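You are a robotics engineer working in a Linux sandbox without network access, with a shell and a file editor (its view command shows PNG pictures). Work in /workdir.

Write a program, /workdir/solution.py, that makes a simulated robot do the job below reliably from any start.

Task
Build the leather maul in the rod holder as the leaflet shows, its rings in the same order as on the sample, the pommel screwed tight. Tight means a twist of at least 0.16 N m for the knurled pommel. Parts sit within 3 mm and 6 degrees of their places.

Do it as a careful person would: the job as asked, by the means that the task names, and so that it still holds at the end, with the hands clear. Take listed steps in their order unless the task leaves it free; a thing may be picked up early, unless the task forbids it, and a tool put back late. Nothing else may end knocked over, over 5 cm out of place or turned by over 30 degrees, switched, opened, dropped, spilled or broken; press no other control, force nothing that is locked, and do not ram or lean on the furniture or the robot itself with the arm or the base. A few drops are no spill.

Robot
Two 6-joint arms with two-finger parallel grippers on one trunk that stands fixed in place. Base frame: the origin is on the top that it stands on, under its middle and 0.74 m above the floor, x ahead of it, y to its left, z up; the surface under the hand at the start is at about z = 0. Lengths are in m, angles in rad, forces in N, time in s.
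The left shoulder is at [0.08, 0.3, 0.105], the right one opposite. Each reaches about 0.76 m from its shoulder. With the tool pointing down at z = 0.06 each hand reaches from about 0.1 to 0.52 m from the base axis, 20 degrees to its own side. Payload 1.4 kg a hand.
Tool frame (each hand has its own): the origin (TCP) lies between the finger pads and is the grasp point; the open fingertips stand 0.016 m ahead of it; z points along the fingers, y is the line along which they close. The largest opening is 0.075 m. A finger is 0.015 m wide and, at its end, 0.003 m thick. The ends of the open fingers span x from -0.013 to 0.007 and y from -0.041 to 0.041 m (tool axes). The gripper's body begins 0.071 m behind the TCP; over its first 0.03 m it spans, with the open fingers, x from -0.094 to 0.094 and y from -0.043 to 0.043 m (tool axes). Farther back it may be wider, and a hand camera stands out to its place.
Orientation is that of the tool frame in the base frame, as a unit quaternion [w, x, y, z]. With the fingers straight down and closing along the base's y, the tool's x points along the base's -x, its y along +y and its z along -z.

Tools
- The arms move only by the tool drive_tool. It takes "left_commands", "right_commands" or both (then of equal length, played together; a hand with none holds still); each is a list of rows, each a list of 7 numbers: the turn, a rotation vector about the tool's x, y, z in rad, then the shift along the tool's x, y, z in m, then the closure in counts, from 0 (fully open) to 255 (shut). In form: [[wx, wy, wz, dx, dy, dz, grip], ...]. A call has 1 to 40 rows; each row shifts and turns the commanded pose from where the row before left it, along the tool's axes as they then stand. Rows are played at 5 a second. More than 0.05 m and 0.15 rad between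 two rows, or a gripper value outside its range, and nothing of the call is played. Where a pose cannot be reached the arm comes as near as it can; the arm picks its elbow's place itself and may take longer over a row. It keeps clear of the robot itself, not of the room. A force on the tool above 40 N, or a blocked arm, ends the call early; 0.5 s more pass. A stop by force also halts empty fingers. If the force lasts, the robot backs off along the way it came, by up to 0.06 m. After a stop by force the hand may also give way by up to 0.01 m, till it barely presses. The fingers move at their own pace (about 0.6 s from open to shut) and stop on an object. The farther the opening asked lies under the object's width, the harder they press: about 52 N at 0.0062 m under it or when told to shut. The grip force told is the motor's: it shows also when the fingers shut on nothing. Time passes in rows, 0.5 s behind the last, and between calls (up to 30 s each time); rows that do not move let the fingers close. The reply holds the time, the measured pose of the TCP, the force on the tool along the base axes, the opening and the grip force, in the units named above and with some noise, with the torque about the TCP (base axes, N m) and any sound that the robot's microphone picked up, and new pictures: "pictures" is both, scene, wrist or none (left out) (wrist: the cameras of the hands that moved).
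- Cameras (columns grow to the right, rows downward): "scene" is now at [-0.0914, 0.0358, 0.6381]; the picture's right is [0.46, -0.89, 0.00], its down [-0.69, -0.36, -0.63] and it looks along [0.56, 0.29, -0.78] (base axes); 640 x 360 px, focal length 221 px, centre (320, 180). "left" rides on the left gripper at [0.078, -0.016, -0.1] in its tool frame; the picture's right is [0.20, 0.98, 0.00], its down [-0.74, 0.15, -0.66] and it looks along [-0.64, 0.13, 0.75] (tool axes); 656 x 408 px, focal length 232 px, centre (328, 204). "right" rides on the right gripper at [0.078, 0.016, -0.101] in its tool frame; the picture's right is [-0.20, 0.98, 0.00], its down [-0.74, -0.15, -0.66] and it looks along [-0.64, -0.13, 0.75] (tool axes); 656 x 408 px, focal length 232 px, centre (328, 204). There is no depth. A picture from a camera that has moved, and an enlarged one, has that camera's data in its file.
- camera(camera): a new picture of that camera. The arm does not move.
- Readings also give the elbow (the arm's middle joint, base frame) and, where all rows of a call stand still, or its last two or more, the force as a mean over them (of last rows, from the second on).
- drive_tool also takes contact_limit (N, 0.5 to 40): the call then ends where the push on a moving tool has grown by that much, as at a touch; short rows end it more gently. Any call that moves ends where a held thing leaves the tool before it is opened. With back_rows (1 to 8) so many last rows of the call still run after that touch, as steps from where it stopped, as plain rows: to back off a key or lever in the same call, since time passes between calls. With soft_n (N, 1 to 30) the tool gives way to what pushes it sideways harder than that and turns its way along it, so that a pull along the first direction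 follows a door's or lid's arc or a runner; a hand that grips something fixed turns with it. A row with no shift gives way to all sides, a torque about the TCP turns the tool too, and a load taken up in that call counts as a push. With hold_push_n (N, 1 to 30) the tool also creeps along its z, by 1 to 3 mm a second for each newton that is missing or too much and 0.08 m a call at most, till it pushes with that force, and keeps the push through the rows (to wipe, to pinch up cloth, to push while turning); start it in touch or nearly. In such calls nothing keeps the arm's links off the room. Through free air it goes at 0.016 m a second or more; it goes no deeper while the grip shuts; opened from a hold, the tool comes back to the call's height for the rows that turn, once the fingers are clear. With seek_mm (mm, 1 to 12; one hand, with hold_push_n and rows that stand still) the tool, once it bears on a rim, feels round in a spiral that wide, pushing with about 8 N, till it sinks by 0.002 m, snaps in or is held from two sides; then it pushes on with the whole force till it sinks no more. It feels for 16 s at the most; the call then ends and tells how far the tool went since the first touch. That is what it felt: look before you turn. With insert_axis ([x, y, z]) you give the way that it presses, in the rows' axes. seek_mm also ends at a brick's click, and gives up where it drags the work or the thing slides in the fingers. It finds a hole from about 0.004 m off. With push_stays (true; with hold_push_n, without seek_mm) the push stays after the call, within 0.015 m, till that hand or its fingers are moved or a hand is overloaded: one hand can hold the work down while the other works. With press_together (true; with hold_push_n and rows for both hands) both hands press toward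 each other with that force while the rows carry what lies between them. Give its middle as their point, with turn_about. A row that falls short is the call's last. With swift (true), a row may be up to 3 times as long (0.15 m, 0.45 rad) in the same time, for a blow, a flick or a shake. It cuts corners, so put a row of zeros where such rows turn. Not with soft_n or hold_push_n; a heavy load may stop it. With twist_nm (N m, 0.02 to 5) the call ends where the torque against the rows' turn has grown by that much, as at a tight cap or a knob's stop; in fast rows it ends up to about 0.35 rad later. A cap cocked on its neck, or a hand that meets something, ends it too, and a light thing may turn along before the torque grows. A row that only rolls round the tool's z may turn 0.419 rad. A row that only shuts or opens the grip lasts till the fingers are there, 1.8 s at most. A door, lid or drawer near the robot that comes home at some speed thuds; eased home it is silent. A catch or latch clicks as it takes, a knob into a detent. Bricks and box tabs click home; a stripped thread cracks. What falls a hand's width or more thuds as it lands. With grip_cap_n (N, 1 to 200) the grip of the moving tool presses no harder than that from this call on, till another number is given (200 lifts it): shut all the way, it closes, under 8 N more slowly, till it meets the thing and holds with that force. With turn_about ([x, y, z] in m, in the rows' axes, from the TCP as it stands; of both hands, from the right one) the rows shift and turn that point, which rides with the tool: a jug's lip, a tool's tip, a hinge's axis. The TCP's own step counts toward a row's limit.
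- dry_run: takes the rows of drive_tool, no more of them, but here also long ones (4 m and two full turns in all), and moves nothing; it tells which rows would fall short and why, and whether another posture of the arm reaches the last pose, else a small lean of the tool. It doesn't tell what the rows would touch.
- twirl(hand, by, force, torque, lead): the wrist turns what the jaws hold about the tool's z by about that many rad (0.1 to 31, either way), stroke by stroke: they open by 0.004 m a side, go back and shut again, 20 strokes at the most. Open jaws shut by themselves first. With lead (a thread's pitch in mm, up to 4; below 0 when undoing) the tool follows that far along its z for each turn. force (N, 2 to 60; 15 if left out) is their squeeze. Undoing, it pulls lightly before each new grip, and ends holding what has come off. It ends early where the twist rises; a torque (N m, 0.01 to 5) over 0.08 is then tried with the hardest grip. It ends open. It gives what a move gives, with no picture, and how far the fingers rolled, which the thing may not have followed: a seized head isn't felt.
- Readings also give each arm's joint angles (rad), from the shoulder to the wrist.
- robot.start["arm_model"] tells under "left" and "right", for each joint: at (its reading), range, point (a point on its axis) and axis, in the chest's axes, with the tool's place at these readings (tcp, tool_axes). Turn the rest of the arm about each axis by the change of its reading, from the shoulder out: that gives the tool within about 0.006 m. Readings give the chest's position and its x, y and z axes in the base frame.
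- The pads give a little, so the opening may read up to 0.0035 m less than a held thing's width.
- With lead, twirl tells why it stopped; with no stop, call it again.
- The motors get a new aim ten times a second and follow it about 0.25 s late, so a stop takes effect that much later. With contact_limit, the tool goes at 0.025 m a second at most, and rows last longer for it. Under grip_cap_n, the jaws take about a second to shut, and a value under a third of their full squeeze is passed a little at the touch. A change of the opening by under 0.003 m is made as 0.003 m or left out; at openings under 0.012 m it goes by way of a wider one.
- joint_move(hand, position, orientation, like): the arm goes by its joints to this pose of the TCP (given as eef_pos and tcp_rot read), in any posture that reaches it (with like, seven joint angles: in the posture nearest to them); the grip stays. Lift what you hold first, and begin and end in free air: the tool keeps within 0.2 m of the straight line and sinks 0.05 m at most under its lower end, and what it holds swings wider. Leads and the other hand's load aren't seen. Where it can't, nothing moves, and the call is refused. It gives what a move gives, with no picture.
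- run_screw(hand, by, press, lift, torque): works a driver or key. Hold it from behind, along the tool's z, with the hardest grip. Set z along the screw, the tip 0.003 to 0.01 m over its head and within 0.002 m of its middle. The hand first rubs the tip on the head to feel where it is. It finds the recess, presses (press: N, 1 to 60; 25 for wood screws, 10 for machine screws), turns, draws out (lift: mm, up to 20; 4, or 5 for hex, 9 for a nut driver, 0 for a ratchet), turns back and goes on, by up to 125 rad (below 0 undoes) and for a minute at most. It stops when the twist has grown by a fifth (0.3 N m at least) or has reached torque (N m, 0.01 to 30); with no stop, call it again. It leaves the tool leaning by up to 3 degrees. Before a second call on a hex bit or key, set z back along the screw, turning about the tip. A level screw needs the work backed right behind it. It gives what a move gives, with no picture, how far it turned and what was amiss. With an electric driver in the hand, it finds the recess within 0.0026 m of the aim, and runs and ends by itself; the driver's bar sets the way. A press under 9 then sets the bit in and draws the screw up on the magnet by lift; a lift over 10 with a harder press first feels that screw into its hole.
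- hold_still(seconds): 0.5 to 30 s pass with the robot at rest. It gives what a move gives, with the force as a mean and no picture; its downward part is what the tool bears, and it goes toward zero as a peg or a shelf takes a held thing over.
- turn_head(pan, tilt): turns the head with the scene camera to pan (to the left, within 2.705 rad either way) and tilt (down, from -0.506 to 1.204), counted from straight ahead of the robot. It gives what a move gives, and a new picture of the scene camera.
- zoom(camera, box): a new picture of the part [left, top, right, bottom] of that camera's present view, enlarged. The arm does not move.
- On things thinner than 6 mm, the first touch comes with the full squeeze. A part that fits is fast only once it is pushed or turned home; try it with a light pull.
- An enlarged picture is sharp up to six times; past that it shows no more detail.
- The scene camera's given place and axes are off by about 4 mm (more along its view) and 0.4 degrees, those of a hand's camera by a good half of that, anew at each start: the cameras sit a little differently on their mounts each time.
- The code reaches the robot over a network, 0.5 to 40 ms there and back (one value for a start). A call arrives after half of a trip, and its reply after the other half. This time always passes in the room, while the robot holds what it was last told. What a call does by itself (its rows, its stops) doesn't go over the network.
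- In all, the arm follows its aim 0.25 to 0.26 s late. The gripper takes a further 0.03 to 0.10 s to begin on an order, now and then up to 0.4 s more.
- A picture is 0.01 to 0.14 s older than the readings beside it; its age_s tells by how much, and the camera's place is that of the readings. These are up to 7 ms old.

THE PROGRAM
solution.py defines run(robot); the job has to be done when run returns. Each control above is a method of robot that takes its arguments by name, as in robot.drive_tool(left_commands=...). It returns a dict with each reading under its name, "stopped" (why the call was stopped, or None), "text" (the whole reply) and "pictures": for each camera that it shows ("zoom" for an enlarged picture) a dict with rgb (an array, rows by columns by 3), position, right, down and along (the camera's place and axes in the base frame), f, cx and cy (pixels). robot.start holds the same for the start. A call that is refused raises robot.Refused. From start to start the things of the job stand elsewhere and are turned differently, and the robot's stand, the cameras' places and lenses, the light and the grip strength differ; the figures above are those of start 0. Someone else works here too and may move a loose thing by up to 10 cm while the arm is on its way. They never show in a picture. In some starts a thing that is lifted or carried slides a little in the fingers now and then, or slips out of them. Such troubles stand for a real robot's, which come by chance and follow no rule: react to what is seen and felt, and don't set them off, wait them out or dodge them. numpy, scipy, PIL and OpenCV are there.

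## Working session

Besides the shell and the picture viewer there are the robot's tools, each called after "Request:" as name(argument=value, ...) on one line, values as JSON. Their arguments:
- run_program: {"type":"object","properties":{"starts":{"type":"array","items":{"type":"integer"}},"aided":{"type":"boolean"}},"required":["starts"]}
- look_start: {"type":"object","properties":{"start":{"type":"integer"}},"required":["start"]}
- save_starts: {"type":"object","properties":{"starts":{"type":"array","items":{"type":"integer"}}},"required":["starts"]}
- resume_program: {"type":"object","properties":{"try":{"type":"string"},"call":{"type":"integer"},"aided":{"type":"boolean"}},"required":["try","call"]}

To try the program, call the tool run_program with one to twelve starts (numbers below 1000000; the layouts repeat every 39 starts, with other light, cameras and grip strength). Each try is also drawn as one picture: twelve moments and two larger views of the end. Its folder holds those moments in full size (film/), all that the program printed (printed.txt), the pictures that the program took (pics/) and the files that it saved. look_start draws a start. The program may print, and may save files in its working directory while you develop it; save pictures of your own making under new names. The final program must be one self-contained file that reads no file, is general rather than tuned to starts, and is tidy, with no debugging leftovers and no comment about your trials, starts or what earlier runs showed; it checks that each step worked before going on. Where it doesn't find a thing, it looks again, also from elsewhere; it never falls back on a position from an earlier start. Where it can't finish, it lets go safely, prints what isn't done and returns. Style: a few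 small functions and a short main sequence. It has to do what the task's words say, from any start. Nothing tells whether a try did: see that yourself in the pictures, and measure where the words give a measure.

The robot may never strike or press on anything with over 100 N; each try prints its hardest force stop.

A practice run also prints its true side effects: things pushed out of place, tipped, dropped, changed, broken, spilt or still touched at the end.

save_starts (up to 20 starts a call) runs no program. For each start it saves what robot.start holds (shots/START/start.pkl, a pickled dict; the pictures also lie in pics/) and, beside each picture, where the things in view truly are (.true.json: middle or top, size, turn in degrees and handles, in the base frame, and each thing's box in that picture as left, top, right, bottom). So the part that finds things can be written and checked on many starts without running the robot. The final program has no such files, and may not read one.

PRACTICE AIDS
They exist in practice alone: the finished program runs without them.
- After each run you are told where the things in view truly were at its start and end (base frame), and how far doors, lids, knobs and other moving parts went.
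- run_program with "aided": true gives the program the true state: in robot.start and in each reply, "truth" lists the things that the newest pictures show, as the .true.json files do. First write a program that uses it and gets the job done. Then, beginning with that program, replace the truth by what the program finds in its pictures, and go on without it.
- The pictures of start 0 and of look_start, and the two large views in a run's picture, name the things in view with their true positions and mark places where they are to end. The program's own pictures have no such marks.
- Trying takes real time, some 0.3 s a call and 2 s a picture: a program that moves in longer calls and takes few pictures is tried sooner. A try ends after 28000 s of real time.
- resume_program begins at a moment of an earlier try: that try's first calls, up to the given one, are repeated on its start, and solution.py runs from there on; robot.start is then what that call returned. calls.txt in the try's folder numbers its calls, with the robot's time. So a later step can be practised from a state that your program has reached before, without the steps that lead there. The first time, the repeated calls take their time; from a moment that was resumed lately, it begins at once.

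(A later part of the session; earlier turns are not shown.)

View /tmp/m.png

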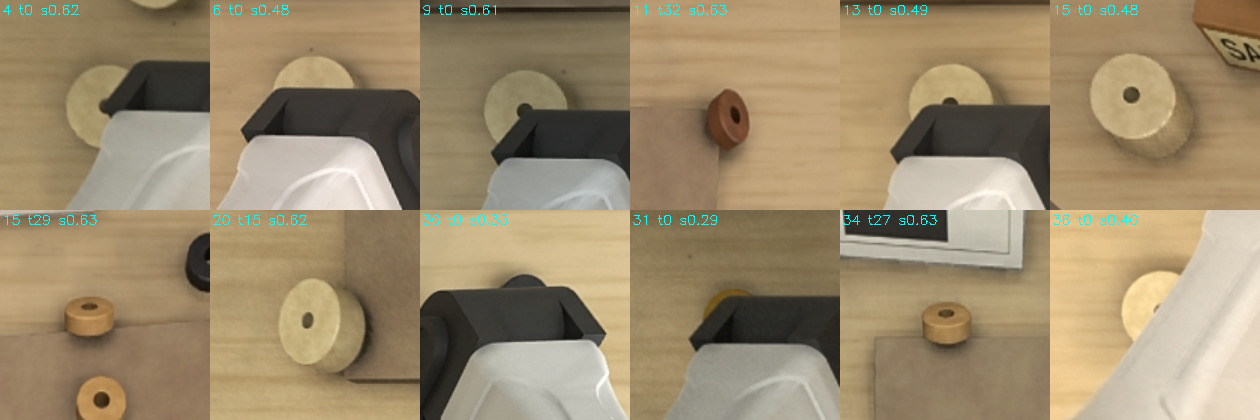

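```bash
cd /workdir; ls; ls src dev; wc -l src/*
```

```text
dev
pics
runs
shots
solution.py
src
start0
dev:
c2.py
cal.py
d1.py
dbg.py
e1.py
e10.py
e2.py
e3.py
e4.py
e5.py
e6.py
e7.py
e8.py
e9.py
emb.py
kin.py
lib0.py
mont.py
mos.py
p1.py
pnp0.py
pnp1.py
s1.py
s2.py
t1.py
t2.py
t3.py
t4.py
truth.py
u2.py
util.py
vis.py

src:
10_geometry.py
20_outline.py
25_parts.py
30_arm.py
40_survey.py
   90 src/10_geometry.py
  185 src/20_outline.py
   49 src/25_parts.py
  154 src/30_arm.py
   47 src/40_survey.py
  525 total
```

```bash
cd /workdir; cat src/10_geometry.py src/20_outline.py src/25_parts.py
```

```text
"""Builds the leather maul: rod, discs, collar, rings in the sample's order, washer, pommel."""
import heapq
import itertools
from dataclasses import dataclass, field

import cv2
import numpy as np
from scipy import ndimage
from scipy.linalg import block_diag
from scipy.spatial.transform import Rotation

UP = np.array([0., 0., 1.])
FLAT = np.array([1., 1., 0.])
DEG = np.pi / 180
MM = 1e-3


class Trouble(Exception):
    """A step did not work."""


class Stopped(Trouble):
    """A move was cut short."""


# ---------------------------------------------------------------- geometry

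def norm(v):
    return np.linalg.norm(v, axis=-1)


def unit(v):
    return v / np.maximum(norm(v), 1e-12)[..., None]


def turn(vector):
    return Rotation.from_rotvec(vector).as_matrix()


def turn_vector(matrix):
    return Rotation.from_matrix(matrix).as_rotvec()


def angle(a, b):
    return np.arctan2(norm(np.cross(a, b)), a @ b)


def align(a, b):
    """The smallest turn that takes direction a to direction b."""
    return turn(unit(np.cross(a, b)) * angle(a, b))


def circle(angles):
    return np.stack([np.cos(angles), np.sin(angles), np.zeros_like(angles)], -1)


def leeway(direction, along, across):
    """Freedom to shift by so much along a direction, and so much across it."""
    return across * np.eye(3) + (along - across) * np.outer(unit(direction), unit(direction))


def pointing(heading, lean):
    """Tool axes with level jaws and the fingers leaning from straight down toward a heading."""
    return turn(UP * heading) @ turn([0, np.pi - lean, 0])


@dataclass
class Pose:
    p: np.ndarray
    R: np.ndarray = field(default_factory=lambda: np.eye(3))

    def __matmul__(self, other):
        if isinstance(other, Pose):
            return Pose(self @ other.p, self.R @ other.R)
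        return self.p + np.asarray(other) @ self.R.T

    def __add__(self, shift):
        return Pose(self.p + shift, self.R)

    @property
    def inverse(self):
        return Pose(-self.p @ self.R, self.R.T)

    @property
    def axis(self):
        return self.R[:, 2]

    def turned(self, R, about):
        return Pose(about + R @ (self.p - about), R @ self.R)


# ---------------------------------------------------------------- shapes and their outlines in a picture

@dataclass
class Solid:
    """A convex body round the z axis: (radius, height) pairs in mm, from the bottom up."""
    profile: list
    sides: int = 0
    bore: float = 0.

    def __post_init__(self):
        self.r, self.z = np.array(self.profile, float).T * MM

    def hides(self, points, eye):
        """Which points lie behind it, all in its own frame."""
        ray = eye - points
        behind = np.zeros(len(points), bool)
        inner = np.cos(np.pi / self.sides) if self.sides else 1
        for r, low, high in zip((self.r[1:] + self.r[:-1]) / 2 * inner, self.z, self.z[1:]):
            enter, leave = np.clip(np.sort([(z - points[:, 2]) / ray[:, 2] for z in (low, high)], 0), 1e-3, 1)
            nearest = np.clip(-(points * ray * FLAT).sum(1) / norm(ray * FLAT) ** 2, enter, leave)
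            behind |= (enter < leave) & (norm((points + nearest[:, None] * ray) * FLAT) < r - .1 * MM)
        return behind

    def rim(self, count):
        """Points round a rim of radius one, and the outward directions there."""
        out = circle((np.arange(count) + .5) * 2 * np.pi / count)
        if not self.sides:
            return out, out
        face = circle((np.arange(count) * self.sides // count + .5) * 2 * np.pi / self.sides)
        return out * np.cos(np.pi / self.sides) / (out * face).sum(1)[:, None], face

    def edges(self, eye, count=60):
        """Points on the edges that can be seen from the eye, and the edges' directions."""
        normals = np.vstack([[0, -1], unit(np.c_[np.diff(self.z), -np.diff(self.r)]), [0, 1]])
        rim, out = self.rim(count)
        along, found = np.cross(UP, out), []
        for k, (r, z) in enumerate(zip(self.r, self.z)):
            points = r * rim + z * UP
            below, above = (((eye - points) * (n[0] * out + n[1] * UP)).sum(1) > 0 for n in normals[k:k + 2])
            seen = below | above if normals[k] @ normals[k + 1] < .91 else below ^ above
            found.append((points[seen], along[seen]))
        for z, facing in ((self.z[0], eye[2] < self.z[0]), (self.z[-1], eye[2] > self.z[-1])):
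            if self.bore and facing:
                found.append(((self.bore * MM * rim + z * UP)[::2], along[::2]))
        for k, n in enumerate(normals[1:-1]):
            for side in self.flanks(eye, k, n):
                ends = self.r[k:k + 2, None] * side + self.z[k:k + 2, None] * UP
                number = min(int(norm(ends[1] - ends[0]) / self.r.max() * count / 8), count)
                points = np.linspace(*ends, number + 2)[1:-1]
                found.append((points, np.tile(unit(ends[1] - ends[0]), (number, 1))))
        return [np.vstack(column) for column in zip(*found)]

    def flanks(self, eye, k, normal):
        """Directions from the axis to the upright edges of the k-th band."""
        if self.sides:
            corners = np.arange(self.sides) * 2 * np.pi / self.sides
            front = circle(corners + np.pi / self.sides) @ eye > self.r[k] * np.cos(np.pi / self.sides)
            return circle(corners[front | np.roll(front, 1)])
        cosine = (self.r[k] - normal[1] * (eye[2] - self.z[k]) / normal[0]) / norm(eye * FLAT)
        return circle(np.arctan2(eye[1], eye[0]) + np.arccos(cosine) * np.array([-1, 1])) if abs(cosine) < 1 else []


@dataclass
class Sheet:
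    """A flat rectangle across the z axis, in mm."""
    length: float
    width: float
    height: float

    def hides(self, points, eye):
        return np.zeros(len(points), bool)

    def edges(self, eye, count=40):
        corners = (np.array([[1, 1, 0], [-1, 1, 0], [-1, -1, 0], [1, -1, 0]]) * [self.length / 2, self.width / 2, 0] + UP * self.height) * MM
        ends = np.roll(corners, 1, 0)
        return np.linspace(corners, ends, count + 2)[1:-1].reshape(-1, 3), np.tile(unit(ends - corners), (count, 1))


def annulus(radius, height, bevel, bore):
    return [Solid([(radius - bevel, 0), (radius, bevel), (radius, height - bevel), (radius - bevel, height)], bore=bore)]


class Picture:
    def __init__(self, data):
        self.rgb, self.f, self.centre = data["rgb"], data["f"], np.array([data["cx"], data["cy"]])
        self.pose = Pose(np.array(data["position"]), np.array([data["right"], data["down"], data["along"]]).T)
        self.size = np.array(self.rgb.shape[1::-1])
        self.lab = cv2.cvtColor(self.rgb.astype("f4") / 255, cv2.COLOR_RGB2Lab)

    def project(self, points):
        local = self.pose.inverse @ points
        return self.centre + self.f * local[..., :2] / np.maximum(local[..., 2:], MM)

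    def ray(self, pixel):
        return unit(self.pose.R @ np.r_[pixel - self.centre, self.f])

    def spot(self, pixel, height):
        ray = self.ray(pixel)
        return self.pose.p + ray * (height - self.pose.p[2]) / ray[2]

    def shows(self, pixels, border=3):
        return ((pixels > border) & (pixels < self.size - border)).all(-1)


def sample(image, pixels):
    flat = (pixels.reshape(-1, 2) - .5).astype("f4")
    rows = np.vstack([flat, np.zeros((-len(flat) % 512, 2), "f4")]).reshape(-1, 512, 2)
    values = cv2.remap(image, rows, None, cv2.INTER_LINEAR, borderMode=cv2.BORDER_REPLICATE)
    return values.reshape(rows.size // 2, -1)[:len(flat)].reshape(pixels.shape[:-1] + image.shape[2:])


def hidden(points, eye, shape, pose):
    return np.any([solid.hides(pose.inverse @ points, pose.inverse @ eye) for solid in shape], 0)


def outline(picture, shape, pose, covers):
    """A shape's visible edge points in its own frame, and the edges' directions in the picture."""
    eye, found = pose.inverse @ picture.pose.p, []
    for solid in shape:
        points, along = solid.edges(eye)
        free = ~np.any([other.hides(points, eye) & (other is not solid) for other in shape], 0)
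        found.append((points[free], along[free]))
    points, along = (np.vstack(column) for column in zip(*found))
    pixels = picture.project(pose @ points)
    keep = picture.shows(pixels)
    for cover in covers:
        keep &= ~hidden(pose @ points, picture.pose.p, *cover)
    return points[keep], unit(picture.project(pose @ (points + .1 * MM * along)) - pixels)[keep]


def nearest_edges(image, pixels, along, reach):
    """How far across each outline point the nearest clear edge lies, and how clear it is."""
    steps = np.arange(-reach - 1.5, reach + 1.6, .5)
    lines = pixels[:, None] + steps[:, None] * (along[:, ::-1] * [1, -1])[:, None]
    values = sum(sample(image, lines + k * along[:, None]) for k in (-2, 0, 2)) / 3
    slope = norm(values[:, 4:] - values[:, :-4])
    left, middle, right = slope[:, :-2], slope[:, 1:-1], slope[:, 2:]
    peaks = middle * ((middle >= left) & (middle > right))
    best = np.arange(len(pixels)), (peaks * np.exp(-.5 * (steps[3:-3] / reach) ** 2)).argmax(1)
    shift = .25 * (left - right)[best] / np.minimum((left + right - 2 * middle)[best], -1e-6)
    return steps[3:-3][best[1]] + np.clip(shift, -.5, .5), peaks[best] ** 2 / (peaks[best] ** 2 + 9)


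def fit(picture, shape, guess, shift, tilt=0., spin=0., covers=()):
    """The pose near the guess at which the shape's outline meets the picture's edges, and the share that does."""
    spread = block_diag(shift * np.eye(3) if np.ndim(shift) < 2 else shift, guess.R * [*np.broadcast_to(tilt, 2), spin])
    spread = spread[:, spread.any(0)].T
    count, random = len(spread), np.random.default_rng(0)

    def pose(x):
        return Pose(guess.p + (x @ spread)[:3], turn((x @ spread)[3:]) @ guess.R)

    def pixels(points, xs):
        moves = xs @ spread
        return picture.project(guess.p + moves[:, None, :3] + points @ guess.R.T @ turn(-moves[:, 3:]))

    x, scatter = np.zeros(count), np.eye(count)
    for tries in (1200, 800, 400, 300, 300, 300):
        points, along = outline(picture, shape, pose(x), covers)
        if len(points) < 12:
            return guess, 0.
        xs = np.vstack([x, random.multivariate_normal(x, scatter, tries)])
        at, across = pixels(points, xs), along[:, ::-1] * [1, -1]
        blur = float(np.clip(np.median((at * across).sum(2).std(0)) / 8, 1, 5))
        image = cv2.GaussianBlur(picture.lab, (0, 0), blur)
        slope = norm(sample(image, at + blur * across) - sample(image, at - blur * across))
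        best = xs[np.argsort(.004 * (xs ** 2).sum(1) - (slope / (slope + 5)).mean(1))[:20]]
        x, scatter = best[0], 1.2 * np.cov(best.T) + 1e-6 * np.eye(count)
    image = cv2.GaussianBlur(picture.lab, (0, 0), 1)
    for reach in (6, 4, 3, 2, 2):
        points, along = outline(picture, shape, pose(x), covers)
        if len(points) < 12:
            return guess, 0.
        at = pixels(points, x[None])[0]
        offset, clear = nearest_edges(image, at, along, reach)
        jacobian = ((pixels(points, x + np.eye(count) * 1e-3) - at) * along[:, ::-1] * [1, -1]).sum(2) / 1e-3
        step = np.zeros(count)
        for _ in range(6):
            miss = offset - step @ jacobian
            weighted = jacobian * clear / (1 + (3 * miss / reach) ** 2)
            step = np.linalg.solve(weighted @ jacobian.T + np.eye(count), weighted @ offset - x)
        x = x + step
    return pose(x), float((clear / (1 + (miss / 1.2) ** 4)).mean())



# ---------------------------------------------------------------- the parts

@dataclass(eq=False)
class Kind:
    """A kind of part. Its origin is the middle of its underside."""
    name: str
    shape: list
    weight: float = 0.

    def __post_init__(self):
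        self.radius, self.height = (max(getattr(solid, key).max() for solid in self.shape) for key in "rz")


DISC = Kind("rawhide disc", annulus(28, 16, 1, 5.5), .5)
COLLAR = Kind("brass collar", annulus(21, 9, 1, 5.5), 1.)
RING = Kind("leather ring", annulus(16.5, 10.5, 1, 5.5), .1)
WASHER = Kind("steel washer", annulus(15, 3, 1, 5.5), .15)
POMMEL = Kind("pommel", [Solid([(15, 0), (18, 3.2), (18, 17.5), (14.6, 23.5), (13.5, 24.5), (7, 27), (.5, 28.3)])], 1.5)
ROD = Kind("rod", [Solid([(13.8, 0), (13.8, 10)], sides=6), Solid([(26, 10), (26, 15)]),
                   Solid([(5, 15), (5, 226.2), (4, 228)])], 2.5)
STAND = Kind("rod stand", annulus(23, 12, 1, 15))
HOLDER = [Solid([(34, 18), (34, 32)]), Sheet(120, 120, 18)]
SOCKET = [Solid([(14.3, 31.9), (14.3, 32)], sides=6)]
MAT = [Sheet(220, 260, 9)]
LEAFLET = [Sheet(304, 425, 0)]
SAMPLE = [Sheet(100, 100, 30), Solid([(28, 35), (28, 115)]), Solid([(21, 115), (21, 124)]), Solid([(16.5, 124), (16.5, 229)]),
          Solid([(r, z + 232) for r, z in POMMEL.shape[0].profile])]
TIP = [Solid([(5, -50), (5, -18.4)]), Solid([(4.98, -18.4), (4.98, -1.85), (4, 0)])]


@dataclass(eq=False)
class Part:
    kind: Kind
    pose: Pose
    colour: object = None


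@dataclass
class Fingers:
    """Both fingers in the tool's frame, for what they hide."""
    width: float
    middle: float

    def hides(self, points, eye):
        x, y, z = (points + unit(eye - points) * np.arange(0, .05, .002)[:, None, None]).T
        back, out = .016 - z, abs(y - self.middle) - self.width / 2
        return ((back > 0) & (x < .008) & (x > -.008 - 1.15 * back) & (out > -.0007) & (out < .004 + .35 * back)).any(1)
```

```bash
cd /workdir; cat src/30_arm.py src/40_survey.py; cat dev/u2.py dev/dbg.py dev/d1.py dev/s1.py
```

```text
# ---------------------------------------------------------------- the arms

JOINTS = [0, 1, 3, 4, 5, 6]
SQUARE = np.array([0, 0, 90, 90, 90, 0]) * DEG
PARKED = np.array([0, -50, 115, 3, 90, 0]) * DEG
FRICTION = np.array([1.1, 1.2, 1.3, 2., 1.4, 1.3]) * DEG
STIFFNESS = np.array([80., 80., 80., 10., 10., 10.])
WIDEST = 75 * MM


class Arm:
    """Kinematics of one arm, its readings, and the pose that it was last told."""

    def __init__(self, robot, hand):
        self.robot, self.hand = robot, hand
        model, chest = robot.start["arm_model"][hand], robot.start["chest position"]
        self.zero, self.range, self.axes = (np.array(model[key])[JOINTS] for key in ("at", "range", "axis"))
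        self.pivots = np.array(model["point"])[JOINTS] + chest
        self.tool = Pose(np.add(model["tcp"], chest), Rotation.from_matrix(np.transpose(model["tool_axes"])).as_matrix())
        self.pivots, self.axes, self.tool, self.zero = *self.joints(SQUARE), self.forward(SQUARE), SQUARE
        self.read(robot.start)
        self.told, self.opening, self.held = self.pose, WIDEST, None
        self.view = Picture(robot.start["pictures"][hand])
        self.mount = self.pose.inverse @ self.view.pose
        self.bear(0)

    def links(self, q):
        """Turn and shift of each link from the square posture, for one posture or many."""
        R, t, turns, shifts = np.eye(3), np.zeros(3), [], []
        for pivot, axis, change in zip(self.pivots, unit(self.axes), (q - self.zero).T):
            step = turn(change[..., None] * axis)
            R, t = R @ step, t + (R @ (pivot - step @ pivot)[..., None])[..., 0]
            turns.append(R)
            shifts.append(t)
        return np.array(turns), np.array(shifts)

    def joints(self, q):
        R, t = self.links(q)
        return np.einsum("kij,kj->ki", R, self.pivots) + t, np.einsum("kij,kj->ki", R, self.axes)

    def forward(self, q):
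        R, t = self.links(q)
        return Pose(t[-1], R[-1]) @ self.tool

    def jacobian(self, point):
        pivots, axes = self.joints(self.q)
        return np.c_[np.cross(axes, point - pivots), axes].T

    def solve(self, pose, spare=2 * DEG):
        """The posture for a pose of the tool, or None."""
        base, shoulder, elbow, bend = self.pivots[:4]
        centre = np.r_[self.pivots[5, :2], self.pivots[4, 2]]
        motion = pose @ self.tool.inverse
        wrist = motion @ centre - base
        heading = np.arctan2(wrist[1], wrist[0])
        pitch, side, roll = Rotation.from_matrix(turn(-UP * heading) @ motion.R).as_euler("YXZ")
        reach = base + wrist @ turn(UP * heading) - turn([0, pitch, 0]) @ (centre - bend) - shoulder
        upper, fore, reach = (v[0] + 1j * v[2] for v in (elbow - shoulder, bend - elbow, reach))
        cosine = (abs(reach) ** 2 - abs(upper) ** 2 - abs(fore) ** 2) / (2 * abs(upper * fore))
        if abs(cosine) > .98 or norm(wrist * FLAT) < .05:
            return None
        fold = np.angle(fore / upper) + np.arccos(cosine)
        swing = np.angle((upper + fore * np.exp(-1j * fold)) / reach)
        signs = np.sign(self.axes[range(6), [2, 1, 1, 1, 0, 2]])
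        q = SQUARE + signs * [heading, swing, fold, pitch - swing - fold, side, roll]
        return q if (q > self.range[:, 0] + spare).all() and (q < self.range[:, 1] - spare).all() else None

    def bearing(self, point):
        return np.arctan2(*(point - self.pivots[0])[1::-1])

    def read(self, reply):
        w, x, y, z = reply[self.hand + "_tcp_rot"]
        self.pose = Pose(np.array(reply[self.hand + "_eef_pos"]), Rotation.from_quat([x, y, z, w]).as_matrix())
        self.q = np.array(reply[self.hand + "_joint angles"])[JOINTS]
        self.width, self.reply = reply[self.hand + "_gripper_width"], reply

    def bear(self, weight):
        """Sets how far a command has to lead each joint, either way, before it moves under this load."""
        sag = self.jacobian(self.pose.p)[2] * weight / STIFFNESS
        self.lead = np.array([sag - FRICTION, sag + FRICTION])

    def drive(self, poses, step=.045, **options):
        """Moves straight from pose to pose."""
        rows = []
        for pose in poses:
            shift, spin = pose.p - self.told.p, turn_vector(self.told.R.T @ pose.R)
            count = int(max(norm(shift) / step, norm(spin) / min(3.1 * step + .06, .14))) + 1
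            for k in range(count):
                row = np.r_[spin, shift @ self.told.R @ turn(spin * k / count)] / count
                rows.append([*row.tolist(), round(255 * (1 - self.opening / WIDEST))])
            self.told = pose
        for first in range(0, len(rows), 40):
            self.read(self.robot.drive_tool(**{self.hand + "_commands": rows[first:first + 40]}, **options))
            reason = self.reply["stopped"] or "out of reach" in self.reply["text"] and "a pose is out of reach"
            if reason:
                self.jump(self.pose)
                raise Stopped(reason)

    def sweep(self, start, goal):
        """Poses on the way that is straight in the joints."""
        R, t = (v[-1] for v in self.links(np.linspace(start, goal, 9)))
        reach = norm(np.diff(R @ self.tool.p + t, axis=0)).max() / .043
        spin = norm(turn_vector(R[1:] @ R[:-1].transpose(0, 2, 1))).max() / .135
        return [self.forward(q) for q in np.linspace(start, goal, int(8 * max(reach, spin)) + 2)[1:]]

    def jump(self, pose):
        """A short move after which the commanded pose is known again."""
        q = np.insert(self.q, 2, 0).tolist()
        orientation = np.roll(Rotation.from_matrix(pose.R).as_quat(), 1).tolist()
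        self.read(self.robot.joint_move(hand=self.hand, position=pose.p.tolist(), orientation=orientation, like=q))
        self.told = pose

    def nudge(self, goal, point, slack, tries=5, step=.008):
        """Brings a point of the tool to its place at the goal, in pulses that break the joints' friction."""
        for _ in range(tries):
            miss = np.r_[goal @ point - self.pose @ point, turn_vector(goal.R @ self.pose.R.T)] / slack
            change = fewest_joints(self.jacobian(self.pose @ point) / np.c_[slack], miss)
            if abs(miss).max() < 1 or not change.any():
                return
            start, way, middle = self.q, np.sign(change), self.lead.mean(0)
            lead = np.choose(way.astype(int) + 1, [self.lead[0], middle, self.lead[1]])
            push = change + lead + way * np.minimum(.6 * abs(change), abs(lead - middle) / 2)
            ramp = np.linspace(lead, change + lead, int(norm(goal @ point - self.pose @ point) / step) + 2)[1:-1]
            self.drive([self.forward(start + q) for q in (*ramp, push, change + middle)])
            went = self.q - start
            stuck = way * np.clip(abs(change), .004, .01)
            self.lead += [way < 0, way > 0] * np.where(abs(went) < .0008, stuck, np.clip((change - went) / 2, -.006, .006))

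    def jaws(self, opening, **options):
        self.opening = min(opening, WIDEST)
        self.drive([self.told], **options)

    def look(self, point, zoom):
        """An enlarged picture of a point from the hand's camera."""
        self.view.pose = self.pose @ self.mount
        return enlarge(self.robot, self.hand, self.view, self.view.project(point), zoom)


def fewest_joints(jacobian, miss):
    """A change of few joints that mends most of the miss."""
    damping = (.03 if abs(miss[3:]).max() < 1 else .0005) * (jacobian ** 2).sum(0)
    used = np.array(list(itertools.product((0, 1), repeat=6)))
    parts = jacobian * used[:, None]
    changes = np.linalg.solve(parts.transpose(0, 2, 1) @ parts + np.diag(damping), (miss @ parts)[..., None])[..., 0]
    costs = norm(miss - changes @ jacobian.T) ** 2 + (used * 1e-4 + changes ** 2) @ damping
    return changes[1:][costs[1:].argmin()]


def enlarge(robot, camera, view, pixel, zoom):
    half = view.size / zoom / 2
    middle = np.clip(pixel, half, view.size - half)
    return Picture(robot.zoom(camera=camera, box=np.r_[middle - half, middle + half].tolist())["pictures"]["zoom"])



# ---------------------------------------------------------------- finding things on the bench

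LEVEL = .015


def overhead(pictures):
    """A view straight down, a pixel to the mm, pieced from a wide picture and enlargements of it."""
    eye, size = pictures[0].pose.p, (1700, 800)
    view = dict(position=eye, right=[0, -1, 0], down=[-1, 0, 0], along=[0, 0, -1],
                f=(eye[2] - LEVEL) / MM, cx=(.85 - eye[1]) / MM, cy=(.75 - eye[0]) / MM)
    axes = np.transpose([view["right"], view["down"], view["along"]])

    def lens(f, cx, cy):
        return np.array([[f, 0, cx - .5], [0, f, cy - .5], [0, 0, 1]])

    layers = []
    for picture in pictures:
        warp = lens(picture.f, *picture.centre) @ picture.pose.R.T @ axes @ np.linalg.inv(lens(view["f"], view["cx"], view["cy"]))
        margin = np.minimum.outer(*(np.bartlett(n) * n for n in picture.size[::-1]))
        layer = np.dstack([picture.rgb, margin]).astype("f4")
        layers.append(cv2.warpPerspective(layer, warp, size, flags=cv2.INTER_LINEAR | cv2.WARP_INVERSE_MAP))
    wide = layers[0][..., :3]
    total, weight = wide * 1e-3, np.full(wide.shape, 1e-3)
    for layer in layers[1:]:
        shown, margin = layer[..., 3] > 4, np.maximum(layer[..., 3:] - 4, 0)
        total += layer[..., :3] * margin * wide[shown].sum(0) / (layer[shown, :3].sum(0) + 1)
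        weight += margin
    return Picture(dict(view, rgb=total / weight))


def circles(view, radii):
    """For each radius, how much of a circle round each pixel is an edge."""
    image = cv2.GaussianBlur(view.lab, (0, 0), 1)
    slope = cv2.Sobel(image, -1, 1, 0, scale=.125) + 1j * cv2.Sobel(image, -1, 0, 1, scale=.125)
    directions = (slope ** 2).sum(2) / ((abs(slope) ** 2).sum(2) + 1.5)
    offsets = np.arange(-40, 41) + 1j * np.arange(-40, 41)[:, None]
    for radius in radii:
        band = np.exp(-.5 * (abs(offsets) - radius / MM) ** 2)
        kernel = band * np.exp(2j * np.angle(offsets)) / band.sum()
        yield sum(cv2.filter2D(part(directions), -1, part(kernel)) for part in (np.real, np.imag))


def peaks(score, least, apart=15):
    rows, columns = np.nonzero((score > least) & (score == ndimage.maximum_filter(score, apart)))
    return (np.c_[columns, rows] + .5)[np.argsort(-score[rows, columns])]
import sys,json,glob,pickle,os
sys.path.insert(0,'/workdir/dev')
for f in sorted(glob.glob('/workdir/src/[0-8]*.py')): exec(compile(open(f).read(),f,'exec'))
np.set_printoptions(precision=2,suppress=True,linewidth=170)
def loadpic(f):
    p=json.load(open(f[:-4]+'.json'));p['rgb']=cv2.imread(f)[:,:,::-1].copy();o=Picture(p);o.file=f;return o
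def onplane(pic,uv,z):
    d=pic.ray(np.array(uv,float));return pic.pose.p+d*(z-pic.pose.p[2])/d[2]
def canvas(pic,g=1.3): return np.clip(pic.rgb[:,:,::-1]*g,0,255).astype('u1').copy()
def draw(im,pic,shape,pose,covers=()):
    P,t=outline(pic,shape,pose,covers)
    if len(P)==0: return im
    at=pic.project(pose@P);off,cl=nearest_edges(cv2.GaussianBlur(pic.lab,(0,0),1),at,t,2)
    for u,o,c in zip(at,off,cl): cv2.circle(im,tuple(int(v) for v in u),1,(0,255,0) if c>.3 and abs(o)<1.2 else (0,0,255),-1)
    return im
def grid(ims,cols,scale=1,out='/tmp/m.png'):
    h=max(i.shape[0] for i in ims);w=max(i.shape[1] for i in ims)
    M=np.zeros((h*((len(ims)+cols-1)//cols),w*cols,3),'u1')
    for k,i in enumerate(ims): M[k//cols*h:k//cols*h+i.shape[0],k%cols*w:k%cols*w+i.shape[1]]=i
    cv2.imwrite(out,cv2.resize(M,None,fx=scale,fy=scale,interpolation=cv2.INTER_AREA if scale<1 else cv2.INTER_CUBIC))
class Stub:
    def __init__(s,n):
        s.start=pickle.load(open(f'/workdir/shots/{n}/start.pkl','rb'))
def arms_of(n):
    r=Stub(n);return [Arm(r,h) for h in('left','right')]
def survey_dir(n): return (glob.glob(f'/workdir/runs/0[12][0129]_start{117+n}')+glob.glob(f'/workdir/runs/018_start{n}'))[0]
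def tiles_of(n): return [loadpic(f) for f in sorted(glob.glob(survey_dir(n)+'/pics/*zoom.png'))]
def truth_of(n):
    T=pickle.load(open(survey_dir(n)+'/truth.pkl','rb'))[0];o=[]
    for f in glob.glob(f'/workdir/shots/{n}/pics/*.true.json'):
        j=json.load(open(f));T=T+(j if isinstance(j,list) else j.get('things',[]))
    for t in T:
        if 'centre' in t and not any(u['name']==t['name'] and norm(np.subtract(u['centre'],t['centre']))<.012 for u in o): o.append(t)
    return o
def wide_of(n): return loadpic(sorted(glob.glob(survey_dir(n)+'/pics/*scene.png'))[-1])
def view_of(n,_c={}):
    if not _c: _c.update(pickle.load(open('/tmp/views.pkl','rb')))
    return Picture(_c[n])
def crop(im,u,r=70,s=1.5,text=''):
    u=np.array(u).astype(int)+r;c=cv2.resize(cv2.copyMakeBorder(im,r,r,r,r,0)[max(u[1]-r,0):u[1]+r,max(u[0]-r,0):u[0]+r],None,fx=s,fy=s)
    cv2.putText(c,text,(2,14),0,.45,(255,255,0),1);return c


np.set_printoptions(precision=2, suppress=True, linewidth=170)
def notes(r): return [l for l in r["text"].split("\n") if not l.startswith(("left_","right_","chest","head","time","left joints","right joints"))]
def thing(T,n): return [(t['centre']) for t in T if n in t['name']]
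_N=[0]
def show(pic,*items):
    im=np.clip(pic.rgb[:,:,::-1]*1.3,0,255).astype('u1').copy();lab=cv2.GaussianBlur(pic.lab,(0,0),1)
    for shape,pose,*covers in items:
        P,t=outline(pic,shape,pose,covers)
        if len(P)==0: continue
        at=pic.project(pose@P);off,cl=nearest_edges(lab,at,t,2)
        for u,o,c in zip(at,off,cl): cv2.circle(im,tuple(int(v) for v in u),1,(0,255,0) if c>.3 and abs(o)<1.2 else (0,0,255),-1)
    _N[0]+=1;cv2.imwrite('dbg%03d.jpg'%_N[0],im);return _N[0]
def resumed(robot):
    robot.start.setdefault('pictures',{})
    for h in('left','right'):
        if h not in robot.start['pictures']: robot.start['pictures'][h]=robot.camera(camera=h)['pictures'][h]
from u2 import *
import time
V={}
for n in range(39):
    t=time.time();v=overhead([wide_of(n)]+tiles_of(n)[:8]);V[n]=dict(rgb=v.rgb.clip(0,255).astype('u1'),f=v.f,cx=v.centre[0],cy=v.centre[1],position=v.pose.p,right=v.pose.R[:,0],down=v.pose.R[:,1],along=v.pose.R[:,2])
    t1=time.time();hole,*rims=circles(v,[.0055,.028,.021,.0165,.034]);t2=time.time()
    out=[]
    for name,k,h in(('rawhide disc',0,.008),('brass collar',1,.0045),('leather ring',2,.005),('rod holder',3,.016)):
        S=rims[k]+(hole*.5 if k<3 else 0);P=peaks(S,.15);T=[x for x in truth_of(n) if x['name']==name]
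        res=[]
        for x in T:
            d=norm(P-v.project(np.add(x['centre'],[0,0,h])));j=np.flatnonzero(d<14)
            res.append((int(j[0]),round(float(S[int(P[j[0],1]),int(P[j[0],0])]),2)) if len(j) else (999,0))
        out.append(max(res) if res else None)
    print(n,out,'%.1f %.1f'%(t1-t,t2-t1))
pickle.dump(V,open('/tmp/views.pkl','wb'))
import pickle
def run(robot):
    arms=[Arm(robot,h) for h in('left','right')]
    T=list(robot.start['truth'])
    for a in arms:
        P=[]
        for z,t in((.15,5),(.215,21),(.30,42)):
            s=a.told;P+=a.line(Pose(np.r_[a.pose.p[:2],z],pointing(0,t*DEG)));a.told=P[-1]
        q0=a.solve(a.told);a.told=a.pose
        P+=[a.forward(q0+(PARKED-q0)*s) for s in np.arange(1,15)/14]
        r=a.drive(P)
        if r: print(r)
    r=robot.turn_head(pan=0.,tilt=1.0);view=Picture(r['pictures']['scene']);T+=r['truth']
    for x in(.15,.46):
        for y in(.52,.175,-.175,-.52):
            P=np.array([x,y,0]);k=(view.pose.inverse@P)[2]*1050/view.f
            half=view.size/k/2;m=np.clip(view.project(P),half,view.size-half)
            T+=robot.zoom(camera='scene',box=np.r_[m-half,m+half].tolist())['truth']
    H=np.array([t['centre'] for t in T if t['name']=='rod holder'][0]);enlarge(robot,'scene',view,view.project(H+[.29,.29,.14]),1100/view.f)
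    pickle.dump((T,[a.q for a in arms]),open('truth.pkl','wb'))
```

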